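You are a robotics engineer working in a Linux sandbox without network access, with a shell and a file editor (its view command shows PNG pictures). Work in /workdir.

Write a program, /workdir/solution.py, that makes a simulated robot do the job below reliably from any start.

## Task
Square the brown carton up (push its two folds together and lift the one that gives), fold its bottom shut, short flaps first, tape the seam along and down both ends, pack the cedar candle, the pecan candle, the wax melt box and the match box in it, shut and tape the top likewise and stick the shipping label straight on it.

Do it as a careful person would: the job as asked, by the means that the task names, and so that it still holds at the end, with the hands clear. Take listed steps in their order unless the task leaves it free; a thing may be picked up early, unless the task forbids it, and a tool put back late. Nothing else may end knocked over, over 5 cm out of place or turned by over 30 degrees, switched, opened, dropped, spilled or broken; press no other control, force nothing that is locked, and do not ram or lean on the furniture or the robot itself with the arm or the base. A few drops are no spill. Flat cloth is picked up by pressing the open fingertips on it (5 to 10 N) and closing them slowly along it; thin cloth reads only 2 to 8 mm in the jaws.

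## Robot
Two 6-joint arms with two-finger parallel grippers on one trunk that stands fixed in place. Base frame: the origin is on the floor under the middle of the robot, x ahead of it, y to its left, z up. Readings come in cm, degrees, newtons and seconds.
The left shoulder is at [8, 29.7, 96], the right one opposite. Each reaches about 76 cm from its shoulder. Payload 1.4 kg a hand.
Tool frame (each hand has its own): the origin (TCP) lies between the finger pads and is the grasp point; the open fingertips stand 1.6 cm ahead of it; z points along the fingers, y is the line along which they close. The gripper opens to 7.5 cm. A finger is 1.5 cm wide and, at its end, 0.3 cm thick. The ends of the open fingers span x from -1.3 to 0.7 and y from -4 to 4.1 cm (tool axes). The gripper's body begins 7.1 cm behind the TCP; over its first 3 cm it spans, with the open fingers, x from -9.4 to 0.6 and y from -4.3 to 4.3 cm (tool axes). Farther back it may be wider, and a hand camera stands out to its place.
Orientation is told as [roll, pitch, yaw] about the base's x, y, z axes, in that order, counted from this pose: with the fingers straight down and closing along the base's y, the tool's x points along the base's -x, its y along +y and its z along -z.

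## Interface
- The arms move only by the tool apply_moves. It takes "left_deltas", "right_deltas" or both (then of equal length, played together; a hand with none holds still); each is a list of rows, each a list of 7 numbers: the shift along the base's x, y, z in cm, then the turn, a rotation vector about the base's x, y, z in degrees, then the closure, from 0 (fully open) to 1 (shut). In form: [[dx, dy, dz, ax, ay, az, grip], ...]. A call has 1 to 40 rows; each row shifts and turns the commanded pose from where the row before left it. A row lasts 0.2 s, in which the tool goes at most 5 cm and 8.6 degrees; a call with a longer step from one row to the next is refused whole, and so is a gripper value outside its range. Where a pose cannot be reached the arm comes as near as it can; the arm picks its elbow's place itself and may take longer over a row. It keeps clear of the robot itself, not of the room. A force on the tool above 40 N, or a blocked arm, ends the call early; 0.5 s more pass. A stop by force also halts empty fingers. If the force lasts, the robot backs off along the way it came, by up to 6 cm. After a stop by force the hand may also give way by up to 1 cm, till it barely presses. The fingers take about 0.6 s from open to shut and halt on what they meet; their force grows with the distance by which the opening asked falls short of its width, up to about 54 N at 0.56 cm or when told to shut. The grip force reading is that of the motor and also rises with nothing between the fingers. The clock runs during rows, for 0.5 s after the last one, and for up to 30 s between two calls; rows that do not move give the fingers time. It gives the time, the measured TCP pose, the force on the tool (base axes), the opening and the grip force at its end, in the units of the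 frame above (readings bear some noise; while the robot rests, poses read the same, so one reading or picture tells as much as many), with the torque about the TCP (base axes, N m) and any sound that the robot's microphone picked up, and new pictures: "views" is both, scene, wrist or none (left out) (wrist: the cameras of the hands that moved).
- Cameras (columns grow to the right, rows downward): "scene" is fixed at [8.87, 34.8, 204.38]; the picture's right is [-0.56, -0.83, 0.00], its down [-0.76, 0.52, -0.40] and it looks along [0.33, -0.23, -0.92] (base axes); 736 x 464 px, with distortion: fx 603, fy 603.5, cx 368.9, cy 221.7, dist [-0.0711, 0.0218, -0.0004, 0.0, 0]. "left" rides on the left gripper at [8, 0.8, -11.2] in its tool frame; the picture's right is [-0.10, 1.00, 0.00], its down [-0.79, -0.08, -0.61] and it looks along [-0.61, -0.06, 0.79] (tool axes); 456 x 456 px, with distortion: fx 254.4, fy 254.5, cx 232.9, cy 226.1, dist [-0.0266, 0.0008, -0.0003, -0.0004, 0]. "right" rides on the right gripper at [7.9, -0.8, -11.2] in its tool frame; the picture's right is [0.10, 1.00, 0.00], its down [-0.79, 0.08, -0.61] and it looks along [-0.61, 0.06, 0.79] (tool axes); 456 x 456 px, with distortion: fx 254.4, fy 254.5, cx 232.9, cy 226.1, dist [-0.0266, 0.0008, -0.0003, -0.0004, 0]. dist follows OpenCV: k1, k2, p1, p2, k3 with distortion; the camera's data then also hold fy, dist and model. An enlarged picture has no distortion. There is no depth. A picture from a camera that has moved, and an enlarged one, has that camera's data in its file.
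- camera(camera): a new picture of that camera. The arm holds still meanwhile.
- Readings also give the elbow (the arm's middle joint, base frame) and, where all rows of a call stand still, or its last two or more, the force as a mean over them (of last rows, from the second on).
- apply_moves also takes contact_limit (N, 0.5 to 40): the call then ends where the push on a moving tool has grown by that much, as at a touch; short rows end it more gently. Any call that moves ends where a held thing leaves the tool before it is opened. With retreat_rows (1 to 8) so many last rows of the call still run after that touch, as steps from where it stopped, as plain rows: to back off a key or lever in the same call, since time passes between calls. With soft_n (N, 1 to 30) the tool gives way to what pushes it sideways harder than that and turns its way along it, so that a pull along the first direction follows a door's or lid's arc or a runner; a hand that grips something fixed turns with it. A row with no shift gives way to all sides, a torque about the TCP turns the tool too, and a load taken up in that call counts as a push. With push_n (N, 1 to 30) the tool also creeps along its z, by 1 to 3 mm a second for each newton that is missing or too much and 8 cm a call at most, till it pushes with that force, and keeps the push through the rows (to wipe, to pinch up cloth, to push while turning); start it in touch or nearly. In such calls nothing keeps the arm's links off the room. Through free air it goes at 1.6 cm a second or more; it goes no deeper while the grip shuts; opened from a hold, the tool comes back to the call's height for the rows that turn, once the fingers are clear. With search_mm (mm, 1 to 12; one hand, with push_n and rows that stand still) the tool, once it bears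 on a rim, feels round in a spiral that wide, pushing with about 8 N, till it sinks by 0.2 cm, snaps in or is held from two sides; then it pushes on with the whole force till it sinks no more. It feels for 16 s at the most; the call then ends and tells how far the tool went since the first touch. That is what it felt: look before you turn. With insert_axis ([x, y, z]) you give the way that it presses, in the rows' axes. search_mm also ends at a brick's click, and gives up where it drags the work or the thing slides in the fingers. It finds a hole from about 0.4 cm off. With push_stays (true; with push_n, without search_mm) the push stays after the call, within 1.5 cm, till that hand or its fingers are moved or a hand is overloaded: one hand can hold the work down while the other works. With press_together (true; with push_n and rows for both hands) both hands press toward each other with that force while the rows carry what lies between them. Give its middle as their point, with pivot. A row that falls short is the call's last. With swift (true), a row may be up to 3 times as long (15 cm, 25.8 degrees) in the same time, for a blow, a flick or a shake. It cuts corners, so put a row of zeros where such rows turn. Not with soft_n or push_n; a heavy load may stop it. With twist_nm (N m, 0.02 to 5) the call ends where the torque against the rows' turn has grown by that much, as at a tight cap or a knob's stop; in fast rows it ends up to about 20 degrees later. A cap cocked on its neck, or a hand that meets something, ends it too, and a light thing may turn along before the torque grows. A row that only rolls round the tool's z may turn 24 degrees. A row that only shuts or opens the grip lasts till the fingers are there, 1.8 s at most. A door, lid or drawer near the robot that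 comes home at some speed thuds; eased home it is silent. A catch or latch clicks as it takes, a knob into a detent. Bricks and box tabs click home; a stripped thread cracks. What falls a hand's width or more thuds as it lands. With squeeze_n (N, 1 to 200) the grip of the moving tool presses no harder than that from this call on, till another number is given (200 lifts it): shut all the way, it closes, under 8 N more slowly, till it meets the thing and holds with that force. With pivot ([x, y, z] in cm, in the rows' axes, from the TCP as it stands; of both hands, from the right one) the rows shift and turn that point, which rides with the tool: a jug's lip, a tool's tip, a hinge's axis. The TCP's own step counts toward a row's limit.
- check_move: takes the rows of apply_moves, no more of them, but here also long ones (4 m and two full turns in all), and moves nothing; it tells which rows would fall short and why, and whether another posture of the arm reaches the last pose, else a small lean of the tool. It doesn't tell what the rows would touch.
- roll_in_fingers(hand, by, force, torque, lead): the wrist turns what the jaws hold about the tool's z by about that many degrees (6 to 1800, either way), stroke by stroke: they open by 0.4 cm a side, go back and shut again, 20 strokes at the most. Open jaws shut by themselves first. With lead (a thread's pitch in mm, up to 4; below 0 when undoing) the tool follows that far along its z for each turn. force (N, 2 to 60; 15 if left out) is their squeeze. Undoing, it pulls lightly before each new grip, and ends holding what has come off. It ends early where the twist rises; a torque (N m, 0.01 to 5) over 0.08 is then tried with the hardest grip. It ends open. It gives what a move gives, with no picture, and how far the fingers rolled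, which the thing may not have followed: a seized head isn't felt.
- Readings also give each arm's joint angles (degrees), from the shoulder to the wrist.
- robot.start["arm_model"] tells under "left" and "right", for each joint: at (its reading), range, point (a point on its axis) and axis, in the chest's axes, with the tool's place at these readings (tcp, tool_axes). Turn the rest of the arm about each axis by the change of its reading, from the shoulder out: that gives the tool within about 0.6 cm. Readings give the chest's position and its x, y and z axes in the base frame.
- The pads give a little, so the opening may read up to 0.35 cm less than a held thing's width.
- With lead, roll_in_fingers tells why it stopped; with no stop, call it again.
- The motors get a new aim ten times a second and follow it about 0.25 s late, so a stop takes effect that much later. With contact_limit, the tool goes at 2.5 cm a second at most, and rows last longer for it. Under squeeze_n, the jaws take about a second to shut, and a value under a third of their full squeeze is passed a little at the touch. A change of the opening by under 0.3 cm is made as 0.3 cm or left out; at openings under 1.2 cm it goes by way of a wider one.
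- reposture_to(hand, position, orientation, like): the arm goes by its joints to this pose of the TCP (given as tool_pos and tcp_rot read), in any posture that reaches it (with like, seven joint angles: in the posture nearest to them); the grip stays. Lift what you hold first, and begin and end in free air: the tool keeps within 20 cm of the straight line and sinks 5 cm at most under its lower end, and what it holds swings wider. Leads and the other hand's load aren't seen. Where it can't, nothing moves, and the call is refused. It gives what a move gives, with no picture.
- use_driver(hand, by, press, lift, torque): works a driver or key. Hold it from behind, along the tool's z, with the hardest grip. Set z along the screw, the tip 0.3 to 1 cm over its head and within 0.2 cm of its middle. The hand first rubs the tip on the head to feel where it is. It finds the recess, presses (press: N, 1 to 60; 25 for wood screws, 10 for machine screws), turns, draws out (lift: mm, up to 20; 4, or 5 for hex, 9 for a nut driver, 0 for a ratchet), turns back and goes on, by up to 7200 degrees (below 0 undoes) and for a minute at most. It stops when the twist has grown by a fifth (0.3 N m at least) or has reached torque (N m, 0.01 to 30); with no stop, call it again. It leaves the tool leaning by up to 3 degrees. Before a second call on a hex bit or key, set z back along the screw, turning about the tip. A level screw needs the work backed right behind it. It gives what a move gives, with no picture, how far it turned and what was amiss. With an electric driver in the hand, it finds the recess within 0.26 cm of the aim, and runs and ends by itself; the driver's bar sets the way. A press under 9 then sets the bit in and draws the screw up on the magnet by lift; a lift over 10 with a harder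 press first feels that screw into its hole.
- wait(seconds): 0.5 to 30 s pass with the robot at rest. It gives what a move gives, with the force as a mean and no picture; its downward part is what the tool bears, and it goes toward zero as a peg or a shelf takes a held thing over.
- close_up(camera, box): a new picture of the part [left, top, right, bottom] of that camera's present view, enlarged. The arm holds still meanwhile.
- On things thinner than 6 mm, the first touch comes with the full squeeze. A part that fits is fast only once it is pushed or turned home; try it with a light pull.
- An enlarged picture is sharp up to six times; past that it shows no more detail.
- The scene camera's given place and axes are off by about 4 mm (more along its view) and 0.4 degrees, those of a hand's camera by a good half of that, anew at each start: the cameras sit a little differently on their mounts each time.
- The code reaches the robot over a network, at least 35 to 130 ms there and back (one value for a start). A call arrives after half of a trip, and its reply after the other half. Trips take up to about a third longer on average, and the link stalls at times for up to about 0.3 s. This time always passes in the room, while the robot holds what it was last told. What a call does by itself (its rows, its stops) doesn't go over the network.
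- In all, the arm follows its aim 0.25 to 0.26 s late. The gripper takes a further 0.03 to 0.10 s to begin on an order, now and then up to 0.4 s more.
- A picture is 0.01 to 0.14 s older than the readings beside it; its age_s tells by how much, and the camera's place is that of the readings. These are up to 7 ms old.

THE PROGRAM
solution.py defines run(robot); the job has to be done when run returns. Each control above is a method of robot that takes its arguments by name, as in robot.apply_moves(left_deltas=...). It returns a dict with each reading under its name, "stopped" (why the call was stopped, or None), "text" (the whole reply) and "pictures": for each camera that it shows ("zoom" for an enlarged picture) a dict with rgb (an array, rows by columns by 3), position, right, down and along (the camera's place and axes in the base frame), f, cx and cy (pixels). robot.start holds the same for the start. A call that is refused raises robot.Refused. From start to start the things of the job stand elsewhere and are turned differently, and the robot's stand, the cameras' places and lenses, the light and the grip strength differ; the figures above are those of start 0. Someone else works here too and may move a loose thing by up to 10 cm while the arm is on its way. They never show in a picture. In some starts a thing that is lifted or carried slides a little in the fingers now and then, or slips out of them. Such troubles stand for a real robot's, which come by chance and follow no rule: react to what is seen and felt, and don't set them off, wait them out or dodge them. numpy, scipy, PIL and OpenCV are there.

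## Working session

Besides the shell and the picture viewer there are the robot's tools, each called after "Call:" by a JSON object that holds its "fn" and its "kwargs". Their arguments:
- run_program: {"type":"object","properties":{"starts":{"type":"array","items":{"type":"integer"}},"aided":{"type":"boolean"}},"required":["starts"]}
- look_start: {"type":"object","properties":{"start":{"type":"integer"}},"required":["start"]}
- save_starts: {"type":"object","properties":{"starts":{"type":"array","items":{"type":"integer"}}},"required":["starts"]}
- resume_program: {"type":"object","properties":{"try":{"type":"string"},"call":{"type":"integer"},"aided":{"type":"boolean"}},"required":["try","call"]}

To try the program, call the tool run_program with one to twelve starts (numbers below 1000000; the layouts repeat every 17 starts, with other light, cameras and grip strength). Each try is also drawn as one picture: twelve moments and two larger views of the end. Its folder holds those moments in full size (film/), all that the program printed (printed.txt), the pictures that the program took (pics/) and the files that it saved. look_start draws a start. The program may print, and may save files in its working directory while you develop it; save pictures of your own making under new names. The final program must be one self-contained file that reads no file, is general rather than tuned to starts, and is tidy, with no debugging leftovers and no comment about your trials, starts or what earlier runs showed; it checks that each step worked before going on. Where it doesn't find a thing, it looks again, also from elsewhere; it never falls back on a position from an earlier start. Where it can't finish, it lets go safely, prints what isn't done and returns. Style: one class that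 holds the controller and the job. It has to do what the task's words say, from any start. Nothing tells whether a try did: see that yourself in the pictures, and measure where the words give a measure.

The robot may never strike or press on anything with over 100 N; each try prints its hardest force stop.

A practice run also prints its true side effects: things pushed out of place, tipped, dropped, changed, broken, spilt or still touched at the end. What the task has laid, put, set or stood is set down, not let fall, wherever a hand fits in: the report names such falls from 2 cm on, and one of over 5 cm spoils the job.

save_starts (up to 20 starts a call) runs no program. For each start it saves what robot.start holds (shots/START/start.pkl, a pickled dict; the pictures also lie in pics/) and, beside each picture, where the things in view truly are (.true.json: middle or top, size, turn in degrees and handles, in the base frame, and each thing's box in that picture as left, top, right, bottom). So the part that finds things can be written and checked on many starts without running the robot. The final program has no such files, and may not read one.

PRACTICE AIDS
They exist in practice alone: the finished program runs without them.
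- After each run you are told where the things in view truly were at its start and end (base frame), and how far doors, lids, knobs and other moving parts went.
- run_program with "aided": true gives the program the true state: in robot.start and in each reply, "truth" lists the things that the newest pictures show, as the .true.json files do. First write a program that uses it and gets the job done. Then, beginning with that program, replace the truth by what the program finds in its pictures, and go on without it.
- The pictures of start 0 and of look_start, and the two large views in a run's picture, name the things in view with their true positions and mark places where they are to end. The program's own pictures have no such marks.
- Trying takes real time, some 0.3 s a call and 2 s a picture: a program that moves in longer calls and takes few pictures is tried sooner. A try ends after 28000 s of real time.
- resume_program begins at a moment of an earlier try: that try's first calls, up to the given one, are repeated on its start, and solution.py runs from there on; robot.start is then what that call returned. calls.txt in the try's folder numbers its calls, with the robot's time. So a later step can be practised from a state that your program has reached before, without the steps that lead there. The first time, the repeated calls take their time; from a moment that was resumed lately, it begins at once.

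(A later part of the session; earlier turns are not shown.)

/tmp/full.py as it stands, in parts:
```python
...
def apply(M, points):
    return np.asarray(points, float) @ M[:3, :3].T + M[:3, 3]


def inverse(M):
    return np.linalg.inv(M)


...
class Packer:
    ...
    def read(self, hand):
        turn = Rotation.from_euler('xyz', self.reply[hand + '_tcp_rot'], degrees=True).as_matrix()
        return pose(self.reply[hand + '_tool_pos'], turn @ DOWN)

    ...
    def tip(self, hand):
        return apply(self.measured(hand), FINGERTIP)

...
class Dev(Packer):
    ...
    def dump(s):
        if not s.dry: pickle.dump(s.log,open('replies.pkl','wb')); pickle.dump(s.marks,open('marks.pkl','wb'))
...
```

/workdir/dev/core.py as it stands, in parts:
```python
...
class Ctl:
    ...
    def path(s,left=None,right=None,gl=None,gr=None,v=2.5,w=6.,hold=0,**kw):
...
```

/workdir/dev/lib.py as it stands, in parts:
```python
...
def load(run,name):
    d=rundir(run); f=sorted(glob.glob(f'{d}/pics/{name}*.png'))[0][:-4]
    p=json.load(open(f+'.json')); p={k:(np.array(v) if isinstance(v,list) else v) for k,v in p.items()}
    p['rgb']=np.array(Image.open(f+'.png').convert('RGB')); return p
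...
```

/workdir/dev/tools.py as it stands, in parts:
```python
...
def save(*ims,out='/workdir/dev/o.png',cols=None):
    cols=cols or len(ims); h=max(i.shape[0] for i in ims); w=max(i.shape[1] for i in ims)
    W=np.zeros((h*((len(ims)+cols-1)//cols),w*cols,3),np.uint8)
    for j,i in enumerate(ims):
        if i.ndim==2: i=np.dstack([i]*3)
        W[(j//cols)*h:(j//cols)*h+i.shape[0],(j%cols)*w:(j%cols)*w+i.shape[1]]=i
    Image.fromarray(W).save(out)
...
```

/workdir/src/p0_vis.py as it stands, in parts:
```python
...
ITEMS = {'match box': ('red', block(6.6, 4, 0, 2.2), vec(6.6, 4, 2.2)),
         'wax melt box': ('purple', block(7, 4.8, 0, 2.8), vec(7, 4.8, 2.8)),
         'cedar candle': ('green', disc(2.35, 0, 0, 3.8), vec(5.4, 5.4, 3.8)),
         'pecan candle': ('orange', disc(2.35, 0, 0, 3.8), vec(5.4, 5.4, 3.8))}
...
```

```bash
cd /workdir; cat src/p7_pack.py; sed -n '120,260p' src/p8_job.py
```

```text
    # ---- packing

    def packing_place(self):
        """Where the open carton stands so that the left hand reaches all the berths in it."""
        near = self.work_place(1)

        def room(K):
            poses = [[K @ fingers_inside(name, np.sign(BERTHS[name][0]) * FARTHEST_OUT, y, 1)] for name in ITEMS for y in (-3.5, .8)]
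            reach = self.rooms('left', poses, 6, ('table', 'carton', 'item'))[0].min()
            pinch = [self.rooms(hand, [[self.pinch_pose(hand, K, pose(2 * Z), 32, swing, 3)] for swing in (-20, 0, 20, 40)], 0,
                                ('table', 'carton'), give=5)[0].max() for hand in SIDE]
            return (min(2, self.carton_room(K), reach, *pinch) - .03 * np.linalg.norm(K[:2, 3] - near[:2, 3])
                    - .005 * heading(K[:, 0]))
        return self.best([standing(pose((x, y, 0), rot(Z, yaw)), self.folds) for x in range(35, 48, 2)
                          for y in range(-6, 10, 3) for yaw in (40, 50, 60, 70)], room, 'pack the carton')

    def grip_style(self, name, M, tilts):
        """The most room that the hand has to take the thing at M with one of these tilts, and the style that gives it."""
        styles = np.array(list(itertools.product(range(0, 360, 10 if 'candle' in name else 180), tilts, range(-16, 17, 4))))
        paths = [[backed(at, 8), backed(at, 3), at, shifted(at, 6 * Z)] for style in styles for at in [M @ item_grip(name, *style)]]
        room = np.min([self.rooms('left', paths, ITEMS[name][2][1] + spread, ('table', 'tray', skip))[0] + allowed
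                       for spread, skip, allowed in ((2, 'item', 0), (2, 'item ' + name, .8), (0, 'item ' + name, .8))], 0)
        score = room.clip(max=2) - np.abs(styles) @ (0, .01, .03) - .02 * np.abs(styles[:, 2] - lean_inside(name, BERTHS[name][1]))
        return score.max(), styles[score.argmax()]

    def find_item(self, name):
        """Looks for the thing in the carton, where the hand lost it, where it stood, and round the tray."""
        if 'item ' + name not in self.world and self.search_carton(name):
            return
        last = self.items[name][:3, 3].copy()
        places = [place for place in (self.lost_at, last, last - 9 * X, last + 9 * Y, last - 9 * Y) if place is not None]
        self.seek('left', lambda picture: self.see_items(picture, [name], 60), places, name)

    def grasp(self, name, at, style):
        """Shuts the fingers on the thing. False if it is not between them."""
        self.reach('left', at)
        self.move('left', gap=0, hold=6, squeeze_n=SQUEEZE)
        self.note_('grip ' + name[:3], style, hs=['left'], p=at[:3, 3], half=9)
        if not self.holds('left', ITEMS[name][2][1]):
            return False
        self.held, self.grip = name, item_grip(name, 0, *style[1:]) @ pose(apply(inverse(at), self.measured('left')[:3, 3]) * (1, 0, 1))
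        self.load['left'] = moved_balls(inverse(self.grip), item_balls(name))
        del self.world['item ' + name]
        return True

    def take_item(self, name, tilts):
        """Takes the thing and lifts it. False if it is not in the hand."""
        before = self.items[name]
        _, style = self.grip_style(name, before, tilts)
        self.travel('left', backed(before @ item_grip(name, *style), 9), gap=ITEMS[name][2][1] + 2.1)
        if not self.see_items(self.picture('left'), [name]):
            self.find_item(name)
            if steps_between(before, self.items[name], 2, 15) == 1:
                self.travel('left', backed(self.items[name] @ item_grip(name, *style), 9))
        if steps_between(before, self.items[name], 2, 15) > 1:
            return False
        at = self.items[name] @ item_grip(name, *style)
        self.move('left', backed(at, 3), step=1.5)
        if not self.grasp(name, at, style):
            self.move('left', backed(at, 9), gap=7.5, step=1)
            return False
        self.move('left', shifted(at, 7 * Z), step=1.2)
        self.irep(name, self.grip)
        return True

    def holds(self, hand, width):
        return -.7 < self.gap(hand) - width < .9

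    def set_down(self, name, at):
        """Lowers the held thing from just above this pose of the hand till it stands, and opens the fingers a little."""
        self.reach('left', shifted(at, .6 * Z), .7)
        self.move('left', shifted(self.aim['left'], -(1.1 + max(self.lag('left')[2], 0)) * Z), step=.5)
        self.let_go()
        self.move('left', gap=max(self.gap('left'), ITEMS[name][2][1]) + .9, hold=3)

    def put_aside(self, name, M):
        self.travel('left', shifted(M @ self.grip, 5 * Z))
        self.set_down(name, M @ self.grip)
        self.move('left', backed(M @ self.grip, 7), step=1)
        self.place_item(name, M)

    def restage(self, name):
        """Sets the thing down in a free place, turned so that it can be taken with the grip that its berth needs."""
        if not self.take_item(name, range(-40, 41, 10)):
            return

        def room(M):
            setting = self.rooms('left', [[M @ self.grip, shifted(M @ self.grip, 6 * Z)]], 7, ('table', 'tray'))[0][0]
            return min(setting, self.grip_style(name, M, [tilt_inside(abs(BERTHS[name][0]))])[0]) if setting > -2 else setting
        places = [vec(x, y, TABLE + ITEMS[name][2][2] / 2) for x in np.arange(self.edge + 6, 58, 2) for y in range(10, 48, 2)]
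        free = sorted((place for place in places if self.clear_of(place[None], 'table') > 6.5),
                      key=lambda place: np.hypot(*place[:2] - (42, 30)))
        M = self.best([pose(place, rot(Z, yaw)) for place in (self.items[name][:3, 3], *free[:20:4]) for yaw in range(0, 360, 30)],
                      room, f'turn the {name}')
        self.put_aside(name, M)

    def clearest(self, M, gap, play):
        """The pose near M in which the left hand is clearest of the carton and the goods. Play: shifts and turns allowed."""
        K = self.carton
        boxes = [box for part, box in carton_plates(K, self.folds).items() if not part.endswith('-1')]
        boxes += [(K @ at, ITEMS[name][2] / 2) for name, at in self.packed.items() if play[0]]
        steps = self.random.uniform(-1, 1, (600, 4)) * self.random.random((600, 1)) ** .5 * play
        poses = np.array([nudge(np.r_[K[:3, :2] @ step[:2], K[:3, :2] @ step[2:]], apply(M, FINGERTIP)) @ M for step in steps])
        q, margin = self.joints('left', poses)
        balls = self.balls('left', q, gap)
        room = np.array([margin / 3, *(box_gap(balls, box) for box in boxes)])
        k = np.argmin(np.exp(-2 * room.clip(-5)).sum(0) + steps ** 2 @ (.01, .01, .0005, .0005))
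        self.tight_(room[:, k].min(), steps[k])
        return poses[k]

    def way_in(self, at, gap):
        """Poses that lead down to this one in the carton."""
        way = [at]
        for rise in (.8, *[2.4] * 8):
            way.append(self.clearest(shifted(way[-1], rise * Z), gap, (1.6, 1.6, 8, 6)))
        return way[:0:-1]

    def enter(self, inside, gap, opening=None):
        """Takes the hand down to just above this pose in the carton's frame. Gives that pose in the base frame."""
        for _ in self.till_still():
            self.travel('left', self.way_in(self.carton @ inside, gap)[0], gap=opening)
        way = self.way_in(self.carton @ inside, gap)
        for part in (way[:2], way[2:5], way[5:7], way[7:]):
            self.move('left', *(shifted(M, self.lag('left').clip(-.8, .8) * (1, 1, 0)) for M in part), step=1)
        return self.carton @ inside

    def leave(self, at, name):
        """Takes the hand up out of the carton, and sees where the thing lies in it."""
        self.move('left', *self.way_in(at, self.gap('left'))[::-1], step=1.2)
        self.carton_moved()
        if not self.see_packed(name) and not self.search_carton(name):
            self.packed.pop(name, None)

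    def see_packed(self, wanted):
        """Notes where the left hand's camera shows the goods in the carton. False if it does not show the wanted one."""
        picture, seen = self.picture('left'), []
        for name in {*self.packed, wanted}:
            M, score = top_of(picture, name, self.carton @ pose(FLOOR * Z), (LENGTH / 2 + .5, WIDTH / 2 + .5))
            if score > (.35 if name == wanted else .5):
                self.packed[name] = shifted(M, FLOOR * Z)
                seen.append(name)
        self.inside(seen)
        return wanted in seen

    def search_carton(self, name):
        """Looks into the open carton from both of its ends. True if the thing is seen in it."""
        for turn, x, y in ('wax melt box', 3, 0), ('wax melt box', 0, -3), ('match box', -1, 0), ('match box', 2, -3):
            M = self.carton @ pose(y * Y) @ fingers_inside(turn, x, -2, 21)
            if self.room('left', [M], 0) > 0:
                self.travel('left', M, gap=0)
                if self.see_packed(name):
                    return True
        return False

    def put_in(self, name):
        """Lowers the thing that the hand holds onto the carton's floor, and takes the hand out again."""
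        _, width, height = ITEMS[name][2]
        self.travel('left', self.way_in(self.carton @ berth(name, self.grip), width)[0])
        slid, score = top_of(self.picture('left'), name, self.measured('left') @ inverse(self.grip) @ pose(-height / 2 * Z), (7, 6))
        self.log_('slid', slid, score * 10)
        if score > .4 and (np.abs(slid[:2, 3]) < (2, .8)).all():
            self.grip = shifted(self.grip, -slid[0, 3] * X)
        at = self.enter(berth(name, self.grip), width)
        self.irep(name, self.grip)
        self.set_down(name, at)
        self.irep(name, self.grip)
        self.packed[name] = pose((*BERTHS[name][:2], FLOOR + height / 2))
        self.leave(at, name)

    def shove(self, name):
        """Pushes the thing along the carton's floor toward a long wall, with the back of one finger."""
        (x, side, far), way = pushed_side(name, self.packed[name]), np.sign(BERTHS[name][2])
        first, last = side - 1.35 * way - .35, side + (far - .2) * way - .2
        end = np.clip(last, -1.8, 0)
        spread, height = 2 * abs(last - end), max(1, ITEMS[name][2][2] - 1.8)
        finger = lambda y, gap: self.clearest(self.carton @ fingers_inside(name, x, y, height), gap, (0, 0, 10, 12))
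        self.reach('left', self.enter(inverse(self.carton) @ finger(first, 0), 0, opening=0))
        self.irep(name, np.eye(4))
        self.reach('left', finger(end, spread), .5)
        self.move('left', gap=spread, hold=3)
        self.irep(name, np.eye(4))
        back = finger(end - .5 * way, spread)
        self.move('left', back, gap=0, hold=4)
        self.leave(back, name)

    def pack(self, name):
        """Stands the carton with its open top up, sets the thing into it, and makes room for the next."""
        self.packing = self.packing_place() if self.packing is None else self.packing
        self.stand_carton(self.packing, 5 if self.packed else 2.5)
        self.park('right', self.carton[:3, 3])
        tilts, misses = [tilt_inside(abs(BERTHS[name][0]))], 0
        for _ in range(9):
            if name in self.packed:
                if not BERTHS[name][2] or pushed_side(name, self.packed[name])[2] < .8 + .5 * self.setbacks:
                    return
                self.shove(name)
            elif 'item ' + name not in self.world:
                self.find_item(name)
            elif misses == 2 or self.grip_style(name, self.items[name], tilts)[0] < .25 - .5 * self.setbacks:
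                self.restage(name)
                misses = 0
            elif self.take_item(name, tilts):
                self.put_in(name)
            else:
                misses += 1
        raise RuntimeError(f'the {name} does not go into the carton')
            self.park(hand, None if self.carton is None else self.carton[:3, 3])

    def recover(self):
        """Stops pressing, puts down what the left hand holds, takes the hands away and looks at the carton."""
        self.aim = {hand: self.measured(hand) for hand in SIDE}
        self.follow({hand: [self.aim[hand]] for hand in SIDE}, step=1)
        if self.held:
            self.park('right', self.carton[:3, 3])
        if self.held in ITEMS:
            self.put_aside(self.held, self.items[self.held])
        elif self.held:
            self.lay_gun(self.gun if self.gun_room(self.gun, self.grip) > 0 else self.gun_rest(self.grip, CARRY_GRIP))
        self.clear_hands()
        if self.carton is not None:
            self.see_tumbled(self.carton)

    def attempt(self, what, step, *arguments):
        """Whether the step went through."""
        try:
            step(*arguments)
        except Exception as trouble:
            self.trouble_(trouble)
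            print(f'Could not {what}: {trouble}.')
            return False
        return True

    def do_job(self):
        steps = [('find the carton', self.get_bearings), ('find the other things', self.survey),
                 ('square the carton up', self.square_up),
                 ('fold the bottom shut', self.fold_shut, -1), ('tape the bottom', self.tape_shut, -1),
                 *((f'pack the {name}', self.pack, name) for name in ITEMS),
                 ('fold the top shut', self.fold_shut, 1), ('tape the top', self.tape_shut, 1),
                 ('put the tape gun back', self.put_gun_back),
                 ('lay the label on', self.lay_label), ('press the label on', self.press_label)]
        for done, step in enumerate(steps):
            if self.skip_(done): continue
            for self.setbacks in np.arange(ATTEMPTS).clip(max=3):
                if self.attempt(*step):
                    break
                self.attempt('clear the hands', self.recover)
            else:
                self.attempt('put the tape gun back', self.put_gun_back)
                print('Not done:', ', '.join(what for what, *_ in steps[done:]))
                return
            self.done_(done)
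        print('The carton is packed, taped and labelled.')
```

```bash
cd /workdir && grep -n "^def top_of" -A42 src/p0_vis.py; grep -n "lost_at" src/*.py; grep -n "def see_items" -A22 src/p2_see.py; ls runs/112_start246 runs/112_start246/pics | head -12; grep -n -i "left the\|leaves\|lost\|stop" runs/112_start246/calls.txt | head; sed -n '1,2p;450,452p' runs/112_start246/calls.txt | cut -c1-200; cat dev/pics.py
```

```text
288:def top_of(picture, name, floor, half):
289-    """The place on a floor of these half sizes where the picture looks most like the thing's top, and how much (up to 1)."""
290-    colour, _, size = ITEMS[name]
291-    xs, ys, steps = (np.arange(-reach, reach + .01, .125) for reach in (*half, 4.5))
292-    likeness = seen_at(picture, colour_likeness(picture, colour), grid(floor, xs, ys, size[2]))
293-    found = []
294-    for yaw in [0] if 'candle' in name else range(-90, 90, 3):
295-        local = grid(spun(-yaw), steps, steps)[..., :2]
296-        if 'candle' in name:
297-            coloured, plain = (np.abs(np.linalg.norm(local, axis=-1) - radius) < .13 for radius in (2.05, 2.57))
298-        else:
299-            coloured, plain = (np.abs((size[:2] / 2 - np.abs(local)).min(-1) - depth) < .17 for depth in (.15, .7))
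300-        score = cv2.filter2D(likeness, -1, (coloured / coloured.sum() - plain / plain.sum()) / 2, borderType=cv2.BORDER_REPLICATE)
301-        i, j = np.unravel_index(score.argmax(), score.shape)
302-        found.append((score.max(), xs[i], ys[j], yaw))
303-    score, x, y, yaw = max(found)
304-    return pose((x, y, size[2] / 2)) @ spun(yaw), score
305-
306-
307-def item_grip(name, yaw, tilt, side=0.):
308-    """The tool's pose in the frame of the thing that it holds; off its middle if its berth is farther out than the hand gets."""
309-    back, height = max(abs(BERTHS[name][0]) - FARTHEST_OUT, 0), max(ITEMS[name][2][2] / 2 - 1.8, -.3)
310-    return spun(yaw) @ spun(side, 0) @ tip_pose(vec(.2 - back, 0, height), rot(X, 180) @ rot(Y, tilt))
311-
312-
313-def item_balls(name):
314-    half = ITEMS[name][2] / 2
315-    rim = disc(half[0] - .7, 0, 0, 0)[::3] if 'candle' in name else block(*(2 * half[:2] - 1.2), 0, 0)[::2]
316-    return np.array([(x, y, z, .7) for x, y, _ in rim for z in (.7 - half[2], half[2] - .7)])
317-
318-
319-def tilt_inside(out):
320-    """The hand's tilt away from its camera that keeps it midway between the short flaps, so far out from the middle."""
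321-    return 6 + 3 * min(out, FARTHEST_OUT)
322-
323-
324-def lean_inside(name, y):
325-    """The hand's lean to its side that keeps the wrist midway between the long flaps while the fingers are at y."""
326-    return np.sign(BERTHS[name][0]) * np.degrees(np.arcsin((y - 2.9) / 19))
327-
328-
329-def fingers_inside(name, x, y, height):
330-    """The tool's pose in the carton's frame, turned as for this thing's berth, with the fingertips over the floor there."""
src/p1_ctl.py:22:        self.held = self.grip = self.lost_at = None
src/p1_ctl.py:117:            self.lost_at = np.r_[self.tip('left')[:2], TRAY]
src/p6_gun.py:31:            places = [place for place in (self.lost_at, self.gun[:3, 3], self.bench + 50 * Y, self.bench + 20 * Y) if place is not None]
src/p7_pack.py:32:        places = [place for place in (self.lost_at, last, last - 9 * X, last + 9 * Y, last - 9 * Y) if place is not None]
182:    def see_items(self, picture, names=tuple(ITEMS), radius=14):
183-        """Notes where the picture shows these things. Gives the names of those that it shows."""
184-        seen = []
185-        for name in names:
186-            colour, shape, size = ITEMS[name]
187-            near = self.items[name][:3, 3] if name in self.items else vec(self.bench[0], self.carton[1, 3] + 30, TRAY)
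188-            floor = near[2] - size[2] / 2 if name in self.items else TRAY
189-            M = self.spot(picture, colour, shape + floor * Z, near, radius if name in self.items else 30)
190-            if M is not None:
191-                was = heading(self.items.get(name, M)[:, 0])
192-                yaw = was + ('candle' not in name) * wrap(heading(M[:, 0]) - was, 180)
193-                self.place_item(name, pose(M[:3, 3], rot(Z, yaw)))
194-                seen.append(name)
195-        return seen
196-
197-    def fit_gun(self, pictures, place, spread):
198-        """Of the poses that place makes of some parameters, the one that fits the gun's red parts, and how well it does."""
199-        views = [(picture, colour_likeness(picture, 'red')) for picture in pictures]
200-        p, quality = fit_boxes(views, lambda p: [(place(p) @ M, half) for M, half in GUN_RED], np.zeros(len(spread)), spread,
201-                               (4, 1.5, .5), self.random, .5)
202-        return place(p), quality
203-
204-    def see_gun(self, picture):
runs/112_start246:
calls.txt
film
film.png
pics
printed.txt
solution.py

runs/112_start246/pics:
000_left.json
000_left.png
000_right.json
1 1.8 s apply_moves
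2 3.5 s apply_moves
450 905.3 s apply_moves
451 906.9 s apply_moves
452 907.9 s apply_moves
exec(open('/workdir/dev/lib.py').read())
run=sys.argv[1]; h=330; cols=4; ims=[]
for a in sys.argv[2:]:
    if a[0]=='h': h=int(a[1:])
    elif a[0]=='c': cols=int(a[1:])
for a in sys.argv[2:]:
    if a[0] in 'hc': continue
    i=np.array(Image.open(sorted(glob.glob(f'{rundir(run)}/film/{a[1:]}*'))[0]).convert('RGB')) if a[0]=='f' else load(run,a)['rgb']
    i=cv2.resize(i,(int(i.shape[1]*h/i.shape[0]),h),interpolation=cv2.INTER_AREA); cv2.putText(i,a,(2,14),0,.5,(255,255,0)); ims.append(i)
rows=[np.hstack(ims[k:k+cols]) for k in range(0,len(ims),cols)]
save(*rows,cols=1)
```

```bash
cd /workdir && sed -n 100,125p src/p1_ctl.py; grep -n "^def colour_likeness" -A16 src/p0_vis.py; grep -n "^COLOURS" -A4 src/*.py;  grep -n "^BERTHS" -A3 src/*.py; grep -n "^ITEMS" -A5 src/*.py; ls runs/112_start246/pics/*_left.png | xargs -n1 basename | tr '\n' ' ' | sed 's/_left.png//g'; grep -n "def seek" -A22 src/p2_see.py
```

```text
                return False
        return True

    def settle(self, hand):
        """After a call that ended early the commanded pose is known only roughly: sets it anew, in free air."""
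        if hand in self.unsure:
            M = self.sent[hand]
            turn = Rotation.from_matrix(M[:3, :3] @ DOWN).as_euler('xyz', degrees=True)
            with contextlib.suppress(self.robot.Refused):
                if not self.call('reposture_to', hand=hand, position=M[:3, 3].tolist(), orientation=turn.tolist())['stopped']:
                    self.unsure.remove(hand)
        return True

    def check_hold(self):
        name = self.held
        if name and self.gap('left') < (ITEMS[name][2][1] if name in ITEMS else HANDLE_WIDTH) - 1.2 and not self.dry:
            self.let_go()
            self.lost_at = np.r_[self.tip('left')[:2], TRAY]
            raise RuntimeError(f'the {name} slipped out of the fingers')

    def let_go(self):
        self.held, self.load['left'], self.weight['left'] = None, NO_LOAD, NO_WEIGHT

    def move(self, hand, *poses, gap=None, **options):
        return self.follow({hand: poses or [self.aim[hand]]}, None if gap is None else {hand: gap}, **options)

156:def colour_likeness(picture, colour):
157-    """From 1 where a pixel has this colour to -1 where it has another; 0 on the robot's black parts."""
158-    red, blue, light = np.moveaxis(tint(picture, .8), -1, 0)
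159-    hue, spread = HUES[colour]
160-    strength, off = np.hypot(red, blue), np.abs(wrap(np.degrees(np.arctan2(blue, red)) - hue))
161-    likeness = np.minimum(2.5 * (1 - off / spread), 8 * (strength - .3)).clip(-1, 1)
162-    return np.where((strength < .22) & (light < 4.4), 0, likeness).astype(np.float32)
163-
164-
165-def paper_likeness(picture, points):
166-    """From 1 where a pixel is as white as the paper at these points, to -1."""
167-    tints = tint(picture, .8)
168-    paper = np.quantile(seen_at(picture, tints, points)[..., 2], .8)
169-    return np.minimum(12 * (.2 - np.hypot(tints[..., 0], tints[..., 1])), 5 * (tints[..., 2] - paper + .35)).clip(-1, 1).astype(np.float32)
170-
171-
172-def blobs(picture, colour):
src/p0_vis.py:281:BERTHS = {'match box': (4.5, .3, 3.3), 'wax melt box': (-2.5, .3, 4.55),
src/p0_vis.py-282-          'cedar candle': (2.15, -2.8, -1.75), 'pecan candle': (-2.25, -1.2, 0)}
src/p0_vis.py-283-FARTHEST_OUT = 2.5
src/p0_vis.py-284-GUN_RED = [(pose(HANDLE), vec(6.5, 1.05, 1.05))] + [(pose(HUB) @ spun(a), HUB_RADIUS * vec(.988, .197, .002)) for a in np.arange(8) * 22.5]
src/p0_vis.py:275:ITEMS = {'match box': ('red', block(6.6, 4, 0, 2.2), vec(6.6, 4, 2.2)),
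src/p0_vis.py-276-         'wax melt box': ('purple', block(7, 4.8, 0, 2.8), vec(7, 4.8, 2.8)),
src/p0_vis.py-277-         'cedar candle': ('green', disc(2.35, 0, 0, 3.8), vec(5.4, 5.4, 3.8)),
src/p0_vis.py-278-         'pecan candle': ('orange', disc(2.35, 0, 0, 3.8), vec(5.4, 5.4, 3.8))}
src/p0_vis.py-279-# Where the goods go in the carton, clear of the short flaps' sweep: x and y as they are set down, and how far they are
src/p0_vis.py-280-# then pushed along y. The hand has room in the carton while its fingertips are no farther out along x than FARTHEST_OUT.
000 007 010 012 015 017 020 046 048 053 229 235 243 261 295 338 375 403 420 457 501 509 512 522 537 539 546 561 576 578 586 601 618 621 632 634 750 770 801 839 846 853 904 251:    def seek(self, hand, see, places, what, distance=32):
252-        """Looks from above each of the places in turn till the thing is seen."""
253-        for place in places:
254-            self.look_over(hand, place, distance)
255-            if see(self.picture(hand)):
256-                return
257-        raise RuntimeError(f'the {what} is not to be seen')
258-
259-    def get_bearings(self):
260-        """Finds the flat carton, and calibrates the arms on it."""
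261-        self.world['unknown'] = (pose((70, 0, TABLE)), vec(50, 120, 8))
262-        for hand in SIDE:
263-            self.park(hand)
264-        self.find_carton()
265-        self.world['board'] = (pose((self.carton[0, 3] + REACH + 3, 0, TABLE), rot(Y, 35)) @ pose((0, 0, 16)), vec(.3, 40, 16))
266-        if not self.calibrate():
267-            raise RuntimeError('the hand cameras do not agree on the carton')
268-
269-    def survey(self):
270-        """Finds the things round the carton."""
271-        self.find_bench()
272-        whole = self.picture('scene')
273-        self.card = card_colour(whole, plate_points(carton_plates(self.carton, None, FLAT)))
```

```bash
cd /workdir && python3 dev/pics.py 112.246 618_ 621_ 632_ 634_ h400 c4; python3 -c "
from PIL import Image; print(Image.open('dev/o.png').size)"; ls runs/112_start246/pics/6[0-3]*.png | xargs -n1 basename | tr '\n' ' '; sed -n '616,640p' runs/112_start246/calls.txt | tr '\n' ';'; cat dev/lib.py | head -30
```

```text
(1600, 400)
600_zoom.png 601_left.png 603_zoom.png 617_zoom.png 618_left.png 621_left.png 630_zoom.png 632_left.png 634_left.png 639_zoom.png 616 1227.0 s apply_moves;617 1227.1 s close_up;618 1232.2 s apply_moves;619 1236.0 s apply_moves;620 1239.5 s apply_moves;621 1240.4 s apply_moves;622 1240.5 s close_up;623 1242.1 s apply_moves;624 1245.5 s apply_moves;625 1247.1 s apply_moves;626 1248.6 s apply_moves;627 1250.2 s apply_moves;628 1251.8 s apply_moves;629 1253.3 s apply_moves;630 1256.5 s apply_moves;631 1256.6 s close_up;632 1259.6 s apply_moves;633 1266.8 s apply_moves;634 1267.7 s apply_moves;635 1267.8 s close_up;636 1267.8 s camera;637 1269.9 s apply_moves;638 1273.1 s apply_moves;639 1274.3 s apply_moves;640 1276.8 s apply_moves;import os,sys,json,glob,pickle
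from PIL import Image
for f in sorted(glob.glob('/workdir/src/p[0-8]*.py')): pass
exec(''.join(open(f).read() for f in sorted(glob.glob('/workdir/src/p[0-8]*.py')))+open('/workdir/src/dev.py').read())
def rundir(run): return sorted(glob.glob('/workdir/runs/*'))[-1] if run=='L' else (run if '/' in run else sorted(glob.glob(f'/workdir/runs/{run.replace(".","_start")}*'))[0])
def load(run,name):
    d=rundir(run); f=sorted(glob.glob(f'{d}/pics/{name}*.png'))[0][:-4]
    p=json.load(open(f+'.json')); p={k:(np.array(v) if isinstance(v,list) else v) for k,v in p.items()}
    p['rgb']=np.array(Image.open(f+'.png').convert('RGB')); return p
def ortho(pic,x0,x1,y0,y1,z,k=40,grid=1,M=np.eye(4)):
    xs=x1-(np.arange(int((x1-x0)*k))+.5)/k; ys=y1-(np.arange(int((y1-y0)*k))+.5)/k
    P=apply(M,np.stack(np.broadcast_arrays(xs[:,None],ys[None,:],z),-1))
    uv=project(pic,P).astype(np.float32)
    im=cv2.remap(pic['rgb'],uv[...,0],uv[...,1],cv2.INTER_CUBIC)
    if grid:
        for x in range(int(np.ceil(x0)),int(x1)+1):
            if x%grid: continue
            cv2.putText(im,str(x),(0,int((x1-x)*k)+4),0,.35,(255,255,0))
            for y in range(int(np.ceil(y0)),int(y1)+1):
                if y%grid==0: cv2.circle(im,(int((y1-y)*k),int((x1-x)*k)),1,(0,255,255),-1)
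        for y in range(int(np.ceil(y0)),int(y1)+1):
            if y%grid==0: cv2.putText(im,str(y),(int((y1-y)*k)-7,10),0,.35,(255,255,0))
    return im
def save(*ims,out='/workdir/dev/o.png',cols=None,s=1):
    if s!=1: ims=[cv2.resize(i,None,fx=s,fy=s,interpolation=cv2.INTER_AREA if s<1 else cv2.INTER_CUBIC) for i in ims]
    cols=cols or len(ims); h=max(i.shape[0] for i in ims); w=max(i.shape[1] for i in ims)
    W=np.zeros((h*((len(ims)+cols-1)//cols),w*cols,3),np.uint8)
    for j,i in enumerate(ims):
        if i.ndim==2: i=np.dstack([i]*3)
        W[(j//cols)*h:(j//cols)*h+i.shape[0],(j%cols)*w:(j%cols)*w+i.shape[1]]=i
```

View /workdir/dev/o.png

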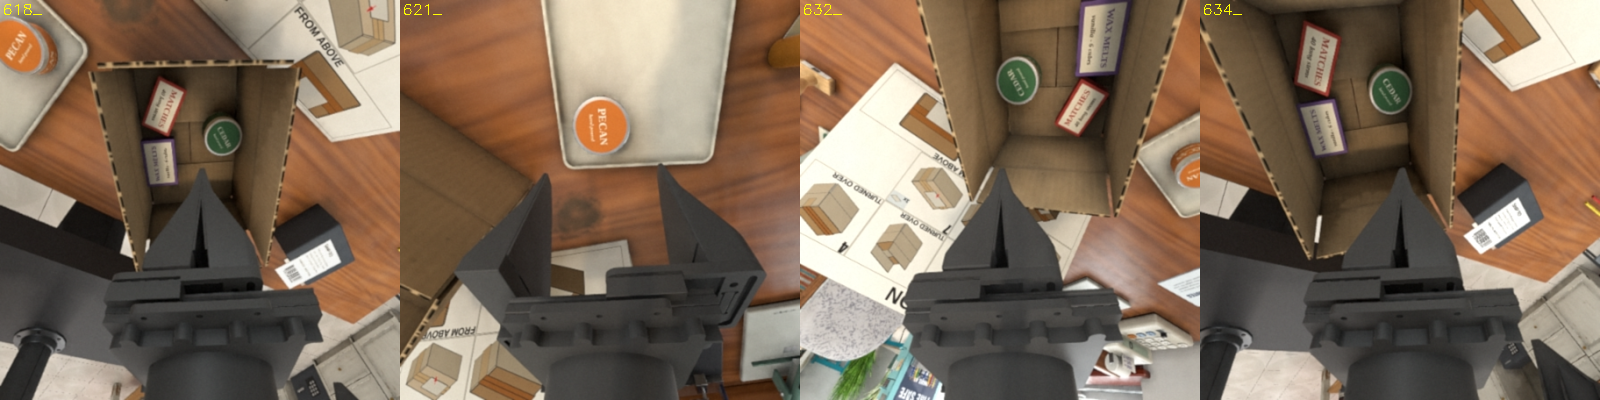

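```bash
cd /workdir && grep -n "^HUES" -A1 src/*.py; grep -n "^def tint" -A6 src/p0_vis.py; cat > dev/top.py <<'E'
exec(open('/workdir/dev/lib.py').read())
out=[]
for f in sorted(glob.glob('/workdir/runs/*/replies.pkl')):
    if int(f.split('/')[3][:3])<75 or os.path.getsize(f)<3e6: continue
    L=pickle.load(open(f,'rb')); T={}
    for r in L:
        now={t['name']:t for t in r.get('truth') or []}; T.update(now)
        if 'pic' in r and r['st']['cam']=='left' and r['st']['K'] is not None and 'pecan candle' in T:
            K=r['st']['K']; fo=r['st']['folds']; tip=apply(inverse(K),r['st']['M']['left'][:3,3])
            if K[2,2]>.9 and all((a>80)==(e<0) for (w,e),a in fo.items()) and len(fo)>=4 and abs(tip[0])<10 and abs(tip[1])<9 and r['left_finger_force']<3 or 0:
                out.append((f.split('/')[3],r['n'],r['pic'],K,{n:apply(inverse(K),T[n]['centre']) for n in ITEMS if n in T},{n:T[n].get('tilt',0) for n in ITEMS if n in T}))
pickle.dump(out,open('/tmp/tops.pkl','wb')); print(len(out),len({o[0] for o in out}))
E
python3 dev/top.py
```

```text
src/p0_geom.py:76:HUES = {'green': (-138, 25), 'orange': (-54, 14), 'red': (-10, 17), 'purple': (55, 35), 'teal': (178, 20)}
src/p0_geom.py-77-CARD_TINT = np.array([.21, -.33, 4.8])Traceback (most recent call last):
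  File "/workdir/dev/top.py", line 10, in <module>
    if K[2,2]>.9 and all((a>80)==(e<0) for (w,e),a in fo.items()) and len(fo)>=4 and abs(tip[0])<10 and abs(tip[1])<9 and r['left_finger_force']<3 or 0:
                                                                                                                          ~^^^^^^^^^^^^^^^^^^^^^
KeyError: 'left_finger_force'
```

```bash
cd /workdir && cat src/p5_fold.py
```

```text
    # ---- folding the flaps

    def folding_styles(self, flap, angles):
        """For each hand: how much room it has to take this flap through these angles, and in which style."""
        (wall, end), K = flap, self.carton
        half, name = WALLS[wall] / 2 - 2, f'carton {wall} {end}'
        styles = np.array(list(itertools.product(np.linspace(-half, half, 7), range(0, 360, 10), (0, 5, 10), (5, 12, 20), (-20, 0, 20))))
        styles = styles[np.abs(cos(styles[:, 1])) > .45]
        paths = np.stack([palm_pose(K, end, wall, styles, angle) for angle in (angles[0], *angles)], 1)
        paths[:, 0, 2, 3] += 3
        touched = [carton_plates(K, {flap: angle})[name] for angle in (angles[0], *angles)]
        cost = np.abs(styles - (0, 0, 3, 8, 0)) @ (.04, 0, .03, .02, .01) + .6 * sin(styles[:, 1]) ** 2
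        scores = {hand: np.minimum(self.rooms(hand, paths, 0, [name], touched, 6)[0], 1.2) - cost for hand in SIDE}
        return {hand: (score.max(), styles[score.argmax()]) for hand, score in scores.items()}

    def fold(self, flap):
        """Lays the fingers flat on a flap's edge and strokes it over, pressing so that the carton stays in place."""
        wall, end = flap
        angles = np.linspace(self.folds.get(flap, 0), 84, 6)
        palm = lambda angle: palm_pose(self.carton, end, wall, style, angle)
        for _ in self.till_still():
            found = self.folding_styles(flap, angles)
            hand = max(SIDE, key=lambda hand: found[hand][0])
            room, style = found[hand]
            self.log_(f'fold {wall} {hand}', style, [found[hand][0] for hand in SIDE])
            if room < -2:
                raise RuntimeError(f'no room to fold the {wall} flap')
            self.park(OTHER[hand], self.carton[:3, 3])
            self.travel(hand, shifted(palm(angles[0]), 3 * Z), gap=0)
        inward = (self.carton @ flap_frame(wall, end))[:3, 1]
        self.move(hand, shifted(palm(angles[0]), 1.3 * Z), step=1)
        offset = self.lag(hand) * (.7, .7, 0)
        for angle in angles:
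            push = WALLS[wall] / LENGTH * np.interp(angle, [0, 20, 60], [13, 14, 9])
            slant = np.interp(angle, [-10, 0, 20, 45, 85], [13, 5, 15, 15, 0])
            at = shifted(palm(angle), offset)
            self.move(hand, loaded(hand, at, push * (inward * sin(slant) - Z * cos(slant)), apply(at, PALM)), step=.6, turn=3)
            self.note_(int(angle), hs=[hand])
        self.move(hand, palm(70), palm(55), shifted(palm(40), 2 * Z), step=1.2)
        self.place_carton(self.carton, {flap: 46})
        self.carton_moved(flaps=[flap], doubt=3)

    def crease(self, flap):
        """Pinches a half-folded flap against the inside of its wall, so that it springs back no farther than level."""
        styles = np.array(list(itertools.product(range(-4, 5), range(-35, 36, 7), (-45, -35, -25, -12, 0, 12, 25), (0, 180))))
        for _ in self.till_still():
            paths = [creasing_path(self.carton, flap, style) for style in styles]
            scores = {hand: np.minimum(self.rooms(hand, paths, 4, ('carton left', 'carton right'))[0], 2)
                      - np.abs(styles) @ (.03, .015, .007, 0) for hand in SIDE}
            hand = max(SIDE, key=lambda hand: scores[hand].max() + .3 * (hand == flap[0]))
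            if scores[hand].max() < -2:
                raise RuntimeError(f'no room to crease the {flap[0]} flap')
            above, near, *down, pinched = paths[scores[hand].argmax()]
            self.log_(f'crease {hand}', styles[scores[hand].argmax()], [scores[hand].max() for hand in SIDE])
            self.park(OTHER[hand], self.carton[:3, 3])
            self.travel(hand, above, gap=6)
        self.move(hand, near, step=1.5)
        lag = self.lag(hand)
        for part in down[1:-1], down[-1:]:
            self.move(hand, *(loaded(hand, shifted(M, lag), -5 * Z) for M in part), step=.8)
            # Fingers that sink past the flap's edge would catch behind it.
            lag[2] += np.clip(apply(part[-1], FINGERTIP)[2] - self.tip(hand)[2] - .3, 0, 1.5)
        self.note_('astride', hs=[hand])
        creased = self.tip(hand)[2] < apply(pinched, FINGERTIP)[2] + 2
        if creased:
            squeeze = 25 if flap[1] > 0 else 36
            any(self.move(hand, loaded(hand, shifted(pinched, lag), -5 * Z), gap=0, step=.3, hold=5, squeeze_n=squeeze) for _ in range(3))
            self.note_('pinched', hs=[hand])
            creased = .55 < self.gap(hand) < 2.2
            if self.gap(hand) >= 2.2:
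                # The fingers have met something under the flap, but have bent it far down all the same.
                self.place_carton(self.carton, {flap: 78})
        self.move(hand, shifted(down[-1], lag), gap=6, step=.4)
        self.move(hand, *down[-2::-1], above, step=1.5)
        if creased:
            self.place_carton(self.carton, {flap: 90})
        else:
            self.park(hand, self.carton[:3, 3])
        self.carton_moved(flaps=[flap] * (not creased), doubt=3)

    def fold_shut(self, end):
        """Stands the carton with this end up, and folds that end's flaps in, the short ones first."""
        place, flaps = self.work_place(end), [(wall, end) for wall in (*SIDE, *LONG_WALLS)]
        tries = dict.fromkeys(flaps, 0)
        enough = lambda flap: 35 if flap[0] in LONG_WALLS else np.interp(tries[flap], [2, 4], [80, 52])
        while flap := next((flap for flap in flaps if self.folds.get(flap, 0) <= enough(flap)), None):
            if tries[flap] == 5:
                raise RuntimeError(f'the {flap[0]} flap does not stay folded')
            self.stand_carton(place, 6 if flap[0] != 'left' and tries[flap] < 2 else 2.5 + min(tries[flap], 1))
            tries[flap] += 1
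            (self.fold if self.folds.get(flap, 0) <= 35 else self.crease)(flap)
            long_ones_open = all(self.folds.get(long, 0) < 20 for long in flaps[2:])
            if flap[0] in LONG_WALLS and self.folds[flap] <= enough(flap):
                # A short flap that has sprung back bars the long ones' way.
                self.clear_hands()
                for short in flaps[:2]:
                    self.carton_moved(flaps=[short])
                    self.folds[short] -= 8 * long_ones_open
            elif self.folds[flap] < 15 and long_ones_open:
                # A long flap that leans inward bars the short ones' way.
                self.draw_square(self.carton, 20 + 3 * tries[flap])
                self.place_carton(self.carton, dict.fromkeys(flaps[2:], -5))
                self.see_tumbled(self.carton)
```

```bash
cd /workdir && sed -i "s/ and r\['left_finger_force'\]<3 or 0//" dev/top.py && python3 dev/top.py; grep -n "def look_at_carton" -B32 -A62 src/p2_see.py; ls runs/112_start254/pics/*.png | xargs -n1 basename | awk -F_ '$1>640 && $1<800' | tr '\n' ' ' | sed 's/.png//g; s/_zoom/z/g'
```

```text
1700 65
10-    def picture(self, camera, points=None):
11-        """A new picture; with points, enlarged to the part round them."""
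12-        if points is None:
13-            return self.placed(camera, self.call('camera', camera=camera)['pictures'][camera])
14-        whole = self.placed(camera, self.scene if camera == 'scene' else self.lens(camera))
15-        pixels, size = project(whole, points), np.array(whole['rgb'].shape[1::-1]) - 1
16-        low, high = pixels.min(0).clip(0, size - 80), pixels.max(0).clip(80, size)
17-        box = [int(value) for value in (*low, *np.maximum(high, low + 80))]
18-        return self.placed(camera, self.call('close_up', camera=camera, box=box)['pictures']['zoom'])
19-
20-    def lens(self, hand):
21-        """A picture's data for this hand's camera at the pose that it reads now."""
22-        return moved_picture(self.lenses[hand], self.read(hand))
23-
24-    def lookouts(self, hand, target, distance, steep=.65):
25-        """Poses with room from which the hand's camera has the target in the free part of its picture."""
26-        turns = self.random.uniform((-50, -65, -110), (50, 5, 110), (400, 3))
27-        R = Rotation.from_euler('XY', turns[:, :2], degrees=True).as_matrix() @ DOWN @ [spun(a)[:3, :3] for a in turns[:, 2]]
28-        poses = np.array([pose(target - r @ (CAMERA + distance * SIGHT), r) for r in R if r[2] @ SIGHT < -steep])
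29-        q, margin = self.joints(hand, poses)
30-        free = (margin > 10) & (self.clearances(hand, q).min(-1) > FREE_AIR)
31-        return poses[free], q[free]
32-
33-    def look_over(self, hand, target, distance=30):
34-        """Takes the hand to where it looks steeply down on the target."""
35-        for farther in (0, 6, 12):
36-            poses, q = self.lookouts(hand, target, distance + farther)
37-            if len(poses):
38-                way = np.abs(q - solve_joints(hand, self.aim[hand])[0]).max(1)
39-                return self.travel(hand, poses[np.argmin(poses[:, 2, :3] @ SIGHT + way / 600)])
40-        raise RuntimeError(f'the {hand} hand has no room to look')
41-
42:    def look_at_carton(self, flaps=(), doubt=1.5, hands=(), bent=1.):
43-        """Fits the carton's place, its walls' angle and these flaps' angles to new pictures. Gives how well they fit.
44-
45-        Doubt: by how many cm it may have moved. Bent: by how many degrees its walls may have.
46-        """
47-        K, folds = self.carton, self.folds
48-        points = plate_points(carton_plates(K, folds, self.angle))
49-        pictures = [self.picture('scene', box_corners(pose(points.mean(0)), np.ptp(points, axis=0) / 2 + 2 + doubt))]
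50-        if shown(pictures[0], points).mean() < .7:
51-            hands = [hand for hand in SIDE if shown(self.placed(hand, self.lens(hand)), points).mean() > .25]
52-        pictures += [self.picture(hand) for hand in hands]
53-
54-        def state(p):
55-            changed = {**folds, **dict(zip(flaps, p[4:]))}
56-            upright = 0 if abs(K[2, 2]) > .7 else WIDTH / 2 * (sin(p[3]) - sin(self.angle))
57-            return pose((p[0], p[1], upright), np.eye(3)) @ turned(K, K[:3, 3], Z, p[2]), changed, p[3]
58-
59-        guess = vec(0, 0, 0, self.angle, *(folds.get(flap, 0) for flap in flaps))
60-        spread = vec(1.5, 1.5, 5, bent, *[12] * len(flaps))
61-
62-        def fit(start):
63-            views = lambda p: card_views(pictures, plate_points(carton_plates(*state(p))))
64-            boxes = lambda p: list(carton_plates(*state(p)).values())
65-            p, edges = fit_boxes(views(start), boxes, start, spread, (4, 2, .8), self.random)
66-            return p, edges, outline_match(views(p), boxes(p))
67-
68-        shift = likeliest_shift(pictures[0], card_likeness(pictures[0], self.card), points, doubt)
69-        p, edges, match = max(fit(guess), fit(np.r_[shift, guess[3:]]), key=lambda found: sum(found[1:]))
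70-        if flaps:
71-            unfolded = fit(np.r_[p[:4], guess[4:] - 44])
72-            self.log_('flap', [p[4], unfolded[0][4]], [10 * edges, 10 * unfolded[1]])
73-            p, edges, match = unfolded if unfolded[1] > edges + .02 else (p, edges, match)
74-        self.place_carton(*state(p))
75-        self.seen_(match, len(pictures))
76-        return match
77-
78-    def carton_moved(self, **options):
79-        """Looks at the carton again, farther round if need be. True if it is not where it was."""
80-        before, angle = self.carton, self.angle
81-        if self.look_at_carton(**options) < GOOD_FIT:
82-            self.place_carton(before, angle=angle)
83-            if self.look_at_carton(**{**options, 'doubt': 12}) < POOR_FIT:
84-                self.place_carton(before, angle=angle)
85-                raise RuntimeError('the carton is lost from sight')
86-        return apart(before, self.carton) > 1.2
87-
88-    def till_still(self, **options):
89-        """Yields anew for as long as the carton is afterwards found to have been moved."""
90-        for _ in range(4):
91-            yield
92-            if not self.carton_moved(**options):
93-                return
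94-        raise RuntimeError('the carton does not stay in its place')
95-
96-    def find_carton(self):
97-        """Finds the flat carton in the scene camera's picture, or else in those of the hands."""
98-        for camera in ('scene', *SIDE):
99-            if camera in SIDE:
100-                self.look_over(camera, vec(42, 0, TABLE), 48)
101-            flat, score = flat_carton(self.picture(camera))
102-            if score > .45:
103-                self.place_carton(lying(flat, FLAT))
104-                if self.look_at_carton(hands=[camera] * (camera in SIDE), bent=.2) > GOOD_FIT:
645z 646_left 647z 648_left 653z 662z 667z 668_left 669_right 670z 671_left 672_right 679z 680_left 681_right 686z 688z 697z 702z 713z 717z 724z 727z 737z 741z 750z 754_left 762z 764_scene 766_left 774z 779z 781_left 
```

```bash
cd /workdir && ls runs/112_start254/film | tr '\n' ' '; python3 dev/pics.py 112.254 653_ 662_ 667_ 670_ 671_ 679_ 680_ 681_ 686_ 688_ 697_ 702_ 713_ 717_ 724_ 737_ 750_ 762_ h250 c6; python3 - <<'E'
from PIL import Image
i=Image.open('/workdir/dev/o.png'); print(i.size); i.thumbnail((1900,1900)); i.save('/workdir/dev/o.png')
E
```

```text
00_0s.png 01_44s.png 02_105s.png 03_175s.png 04_339s.png 05_527s.png 06_725s.png 07_896s.png 08_1228s.png 09_1503s.png 10_1946s.png 11_2067s.png (2394, 750)
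```

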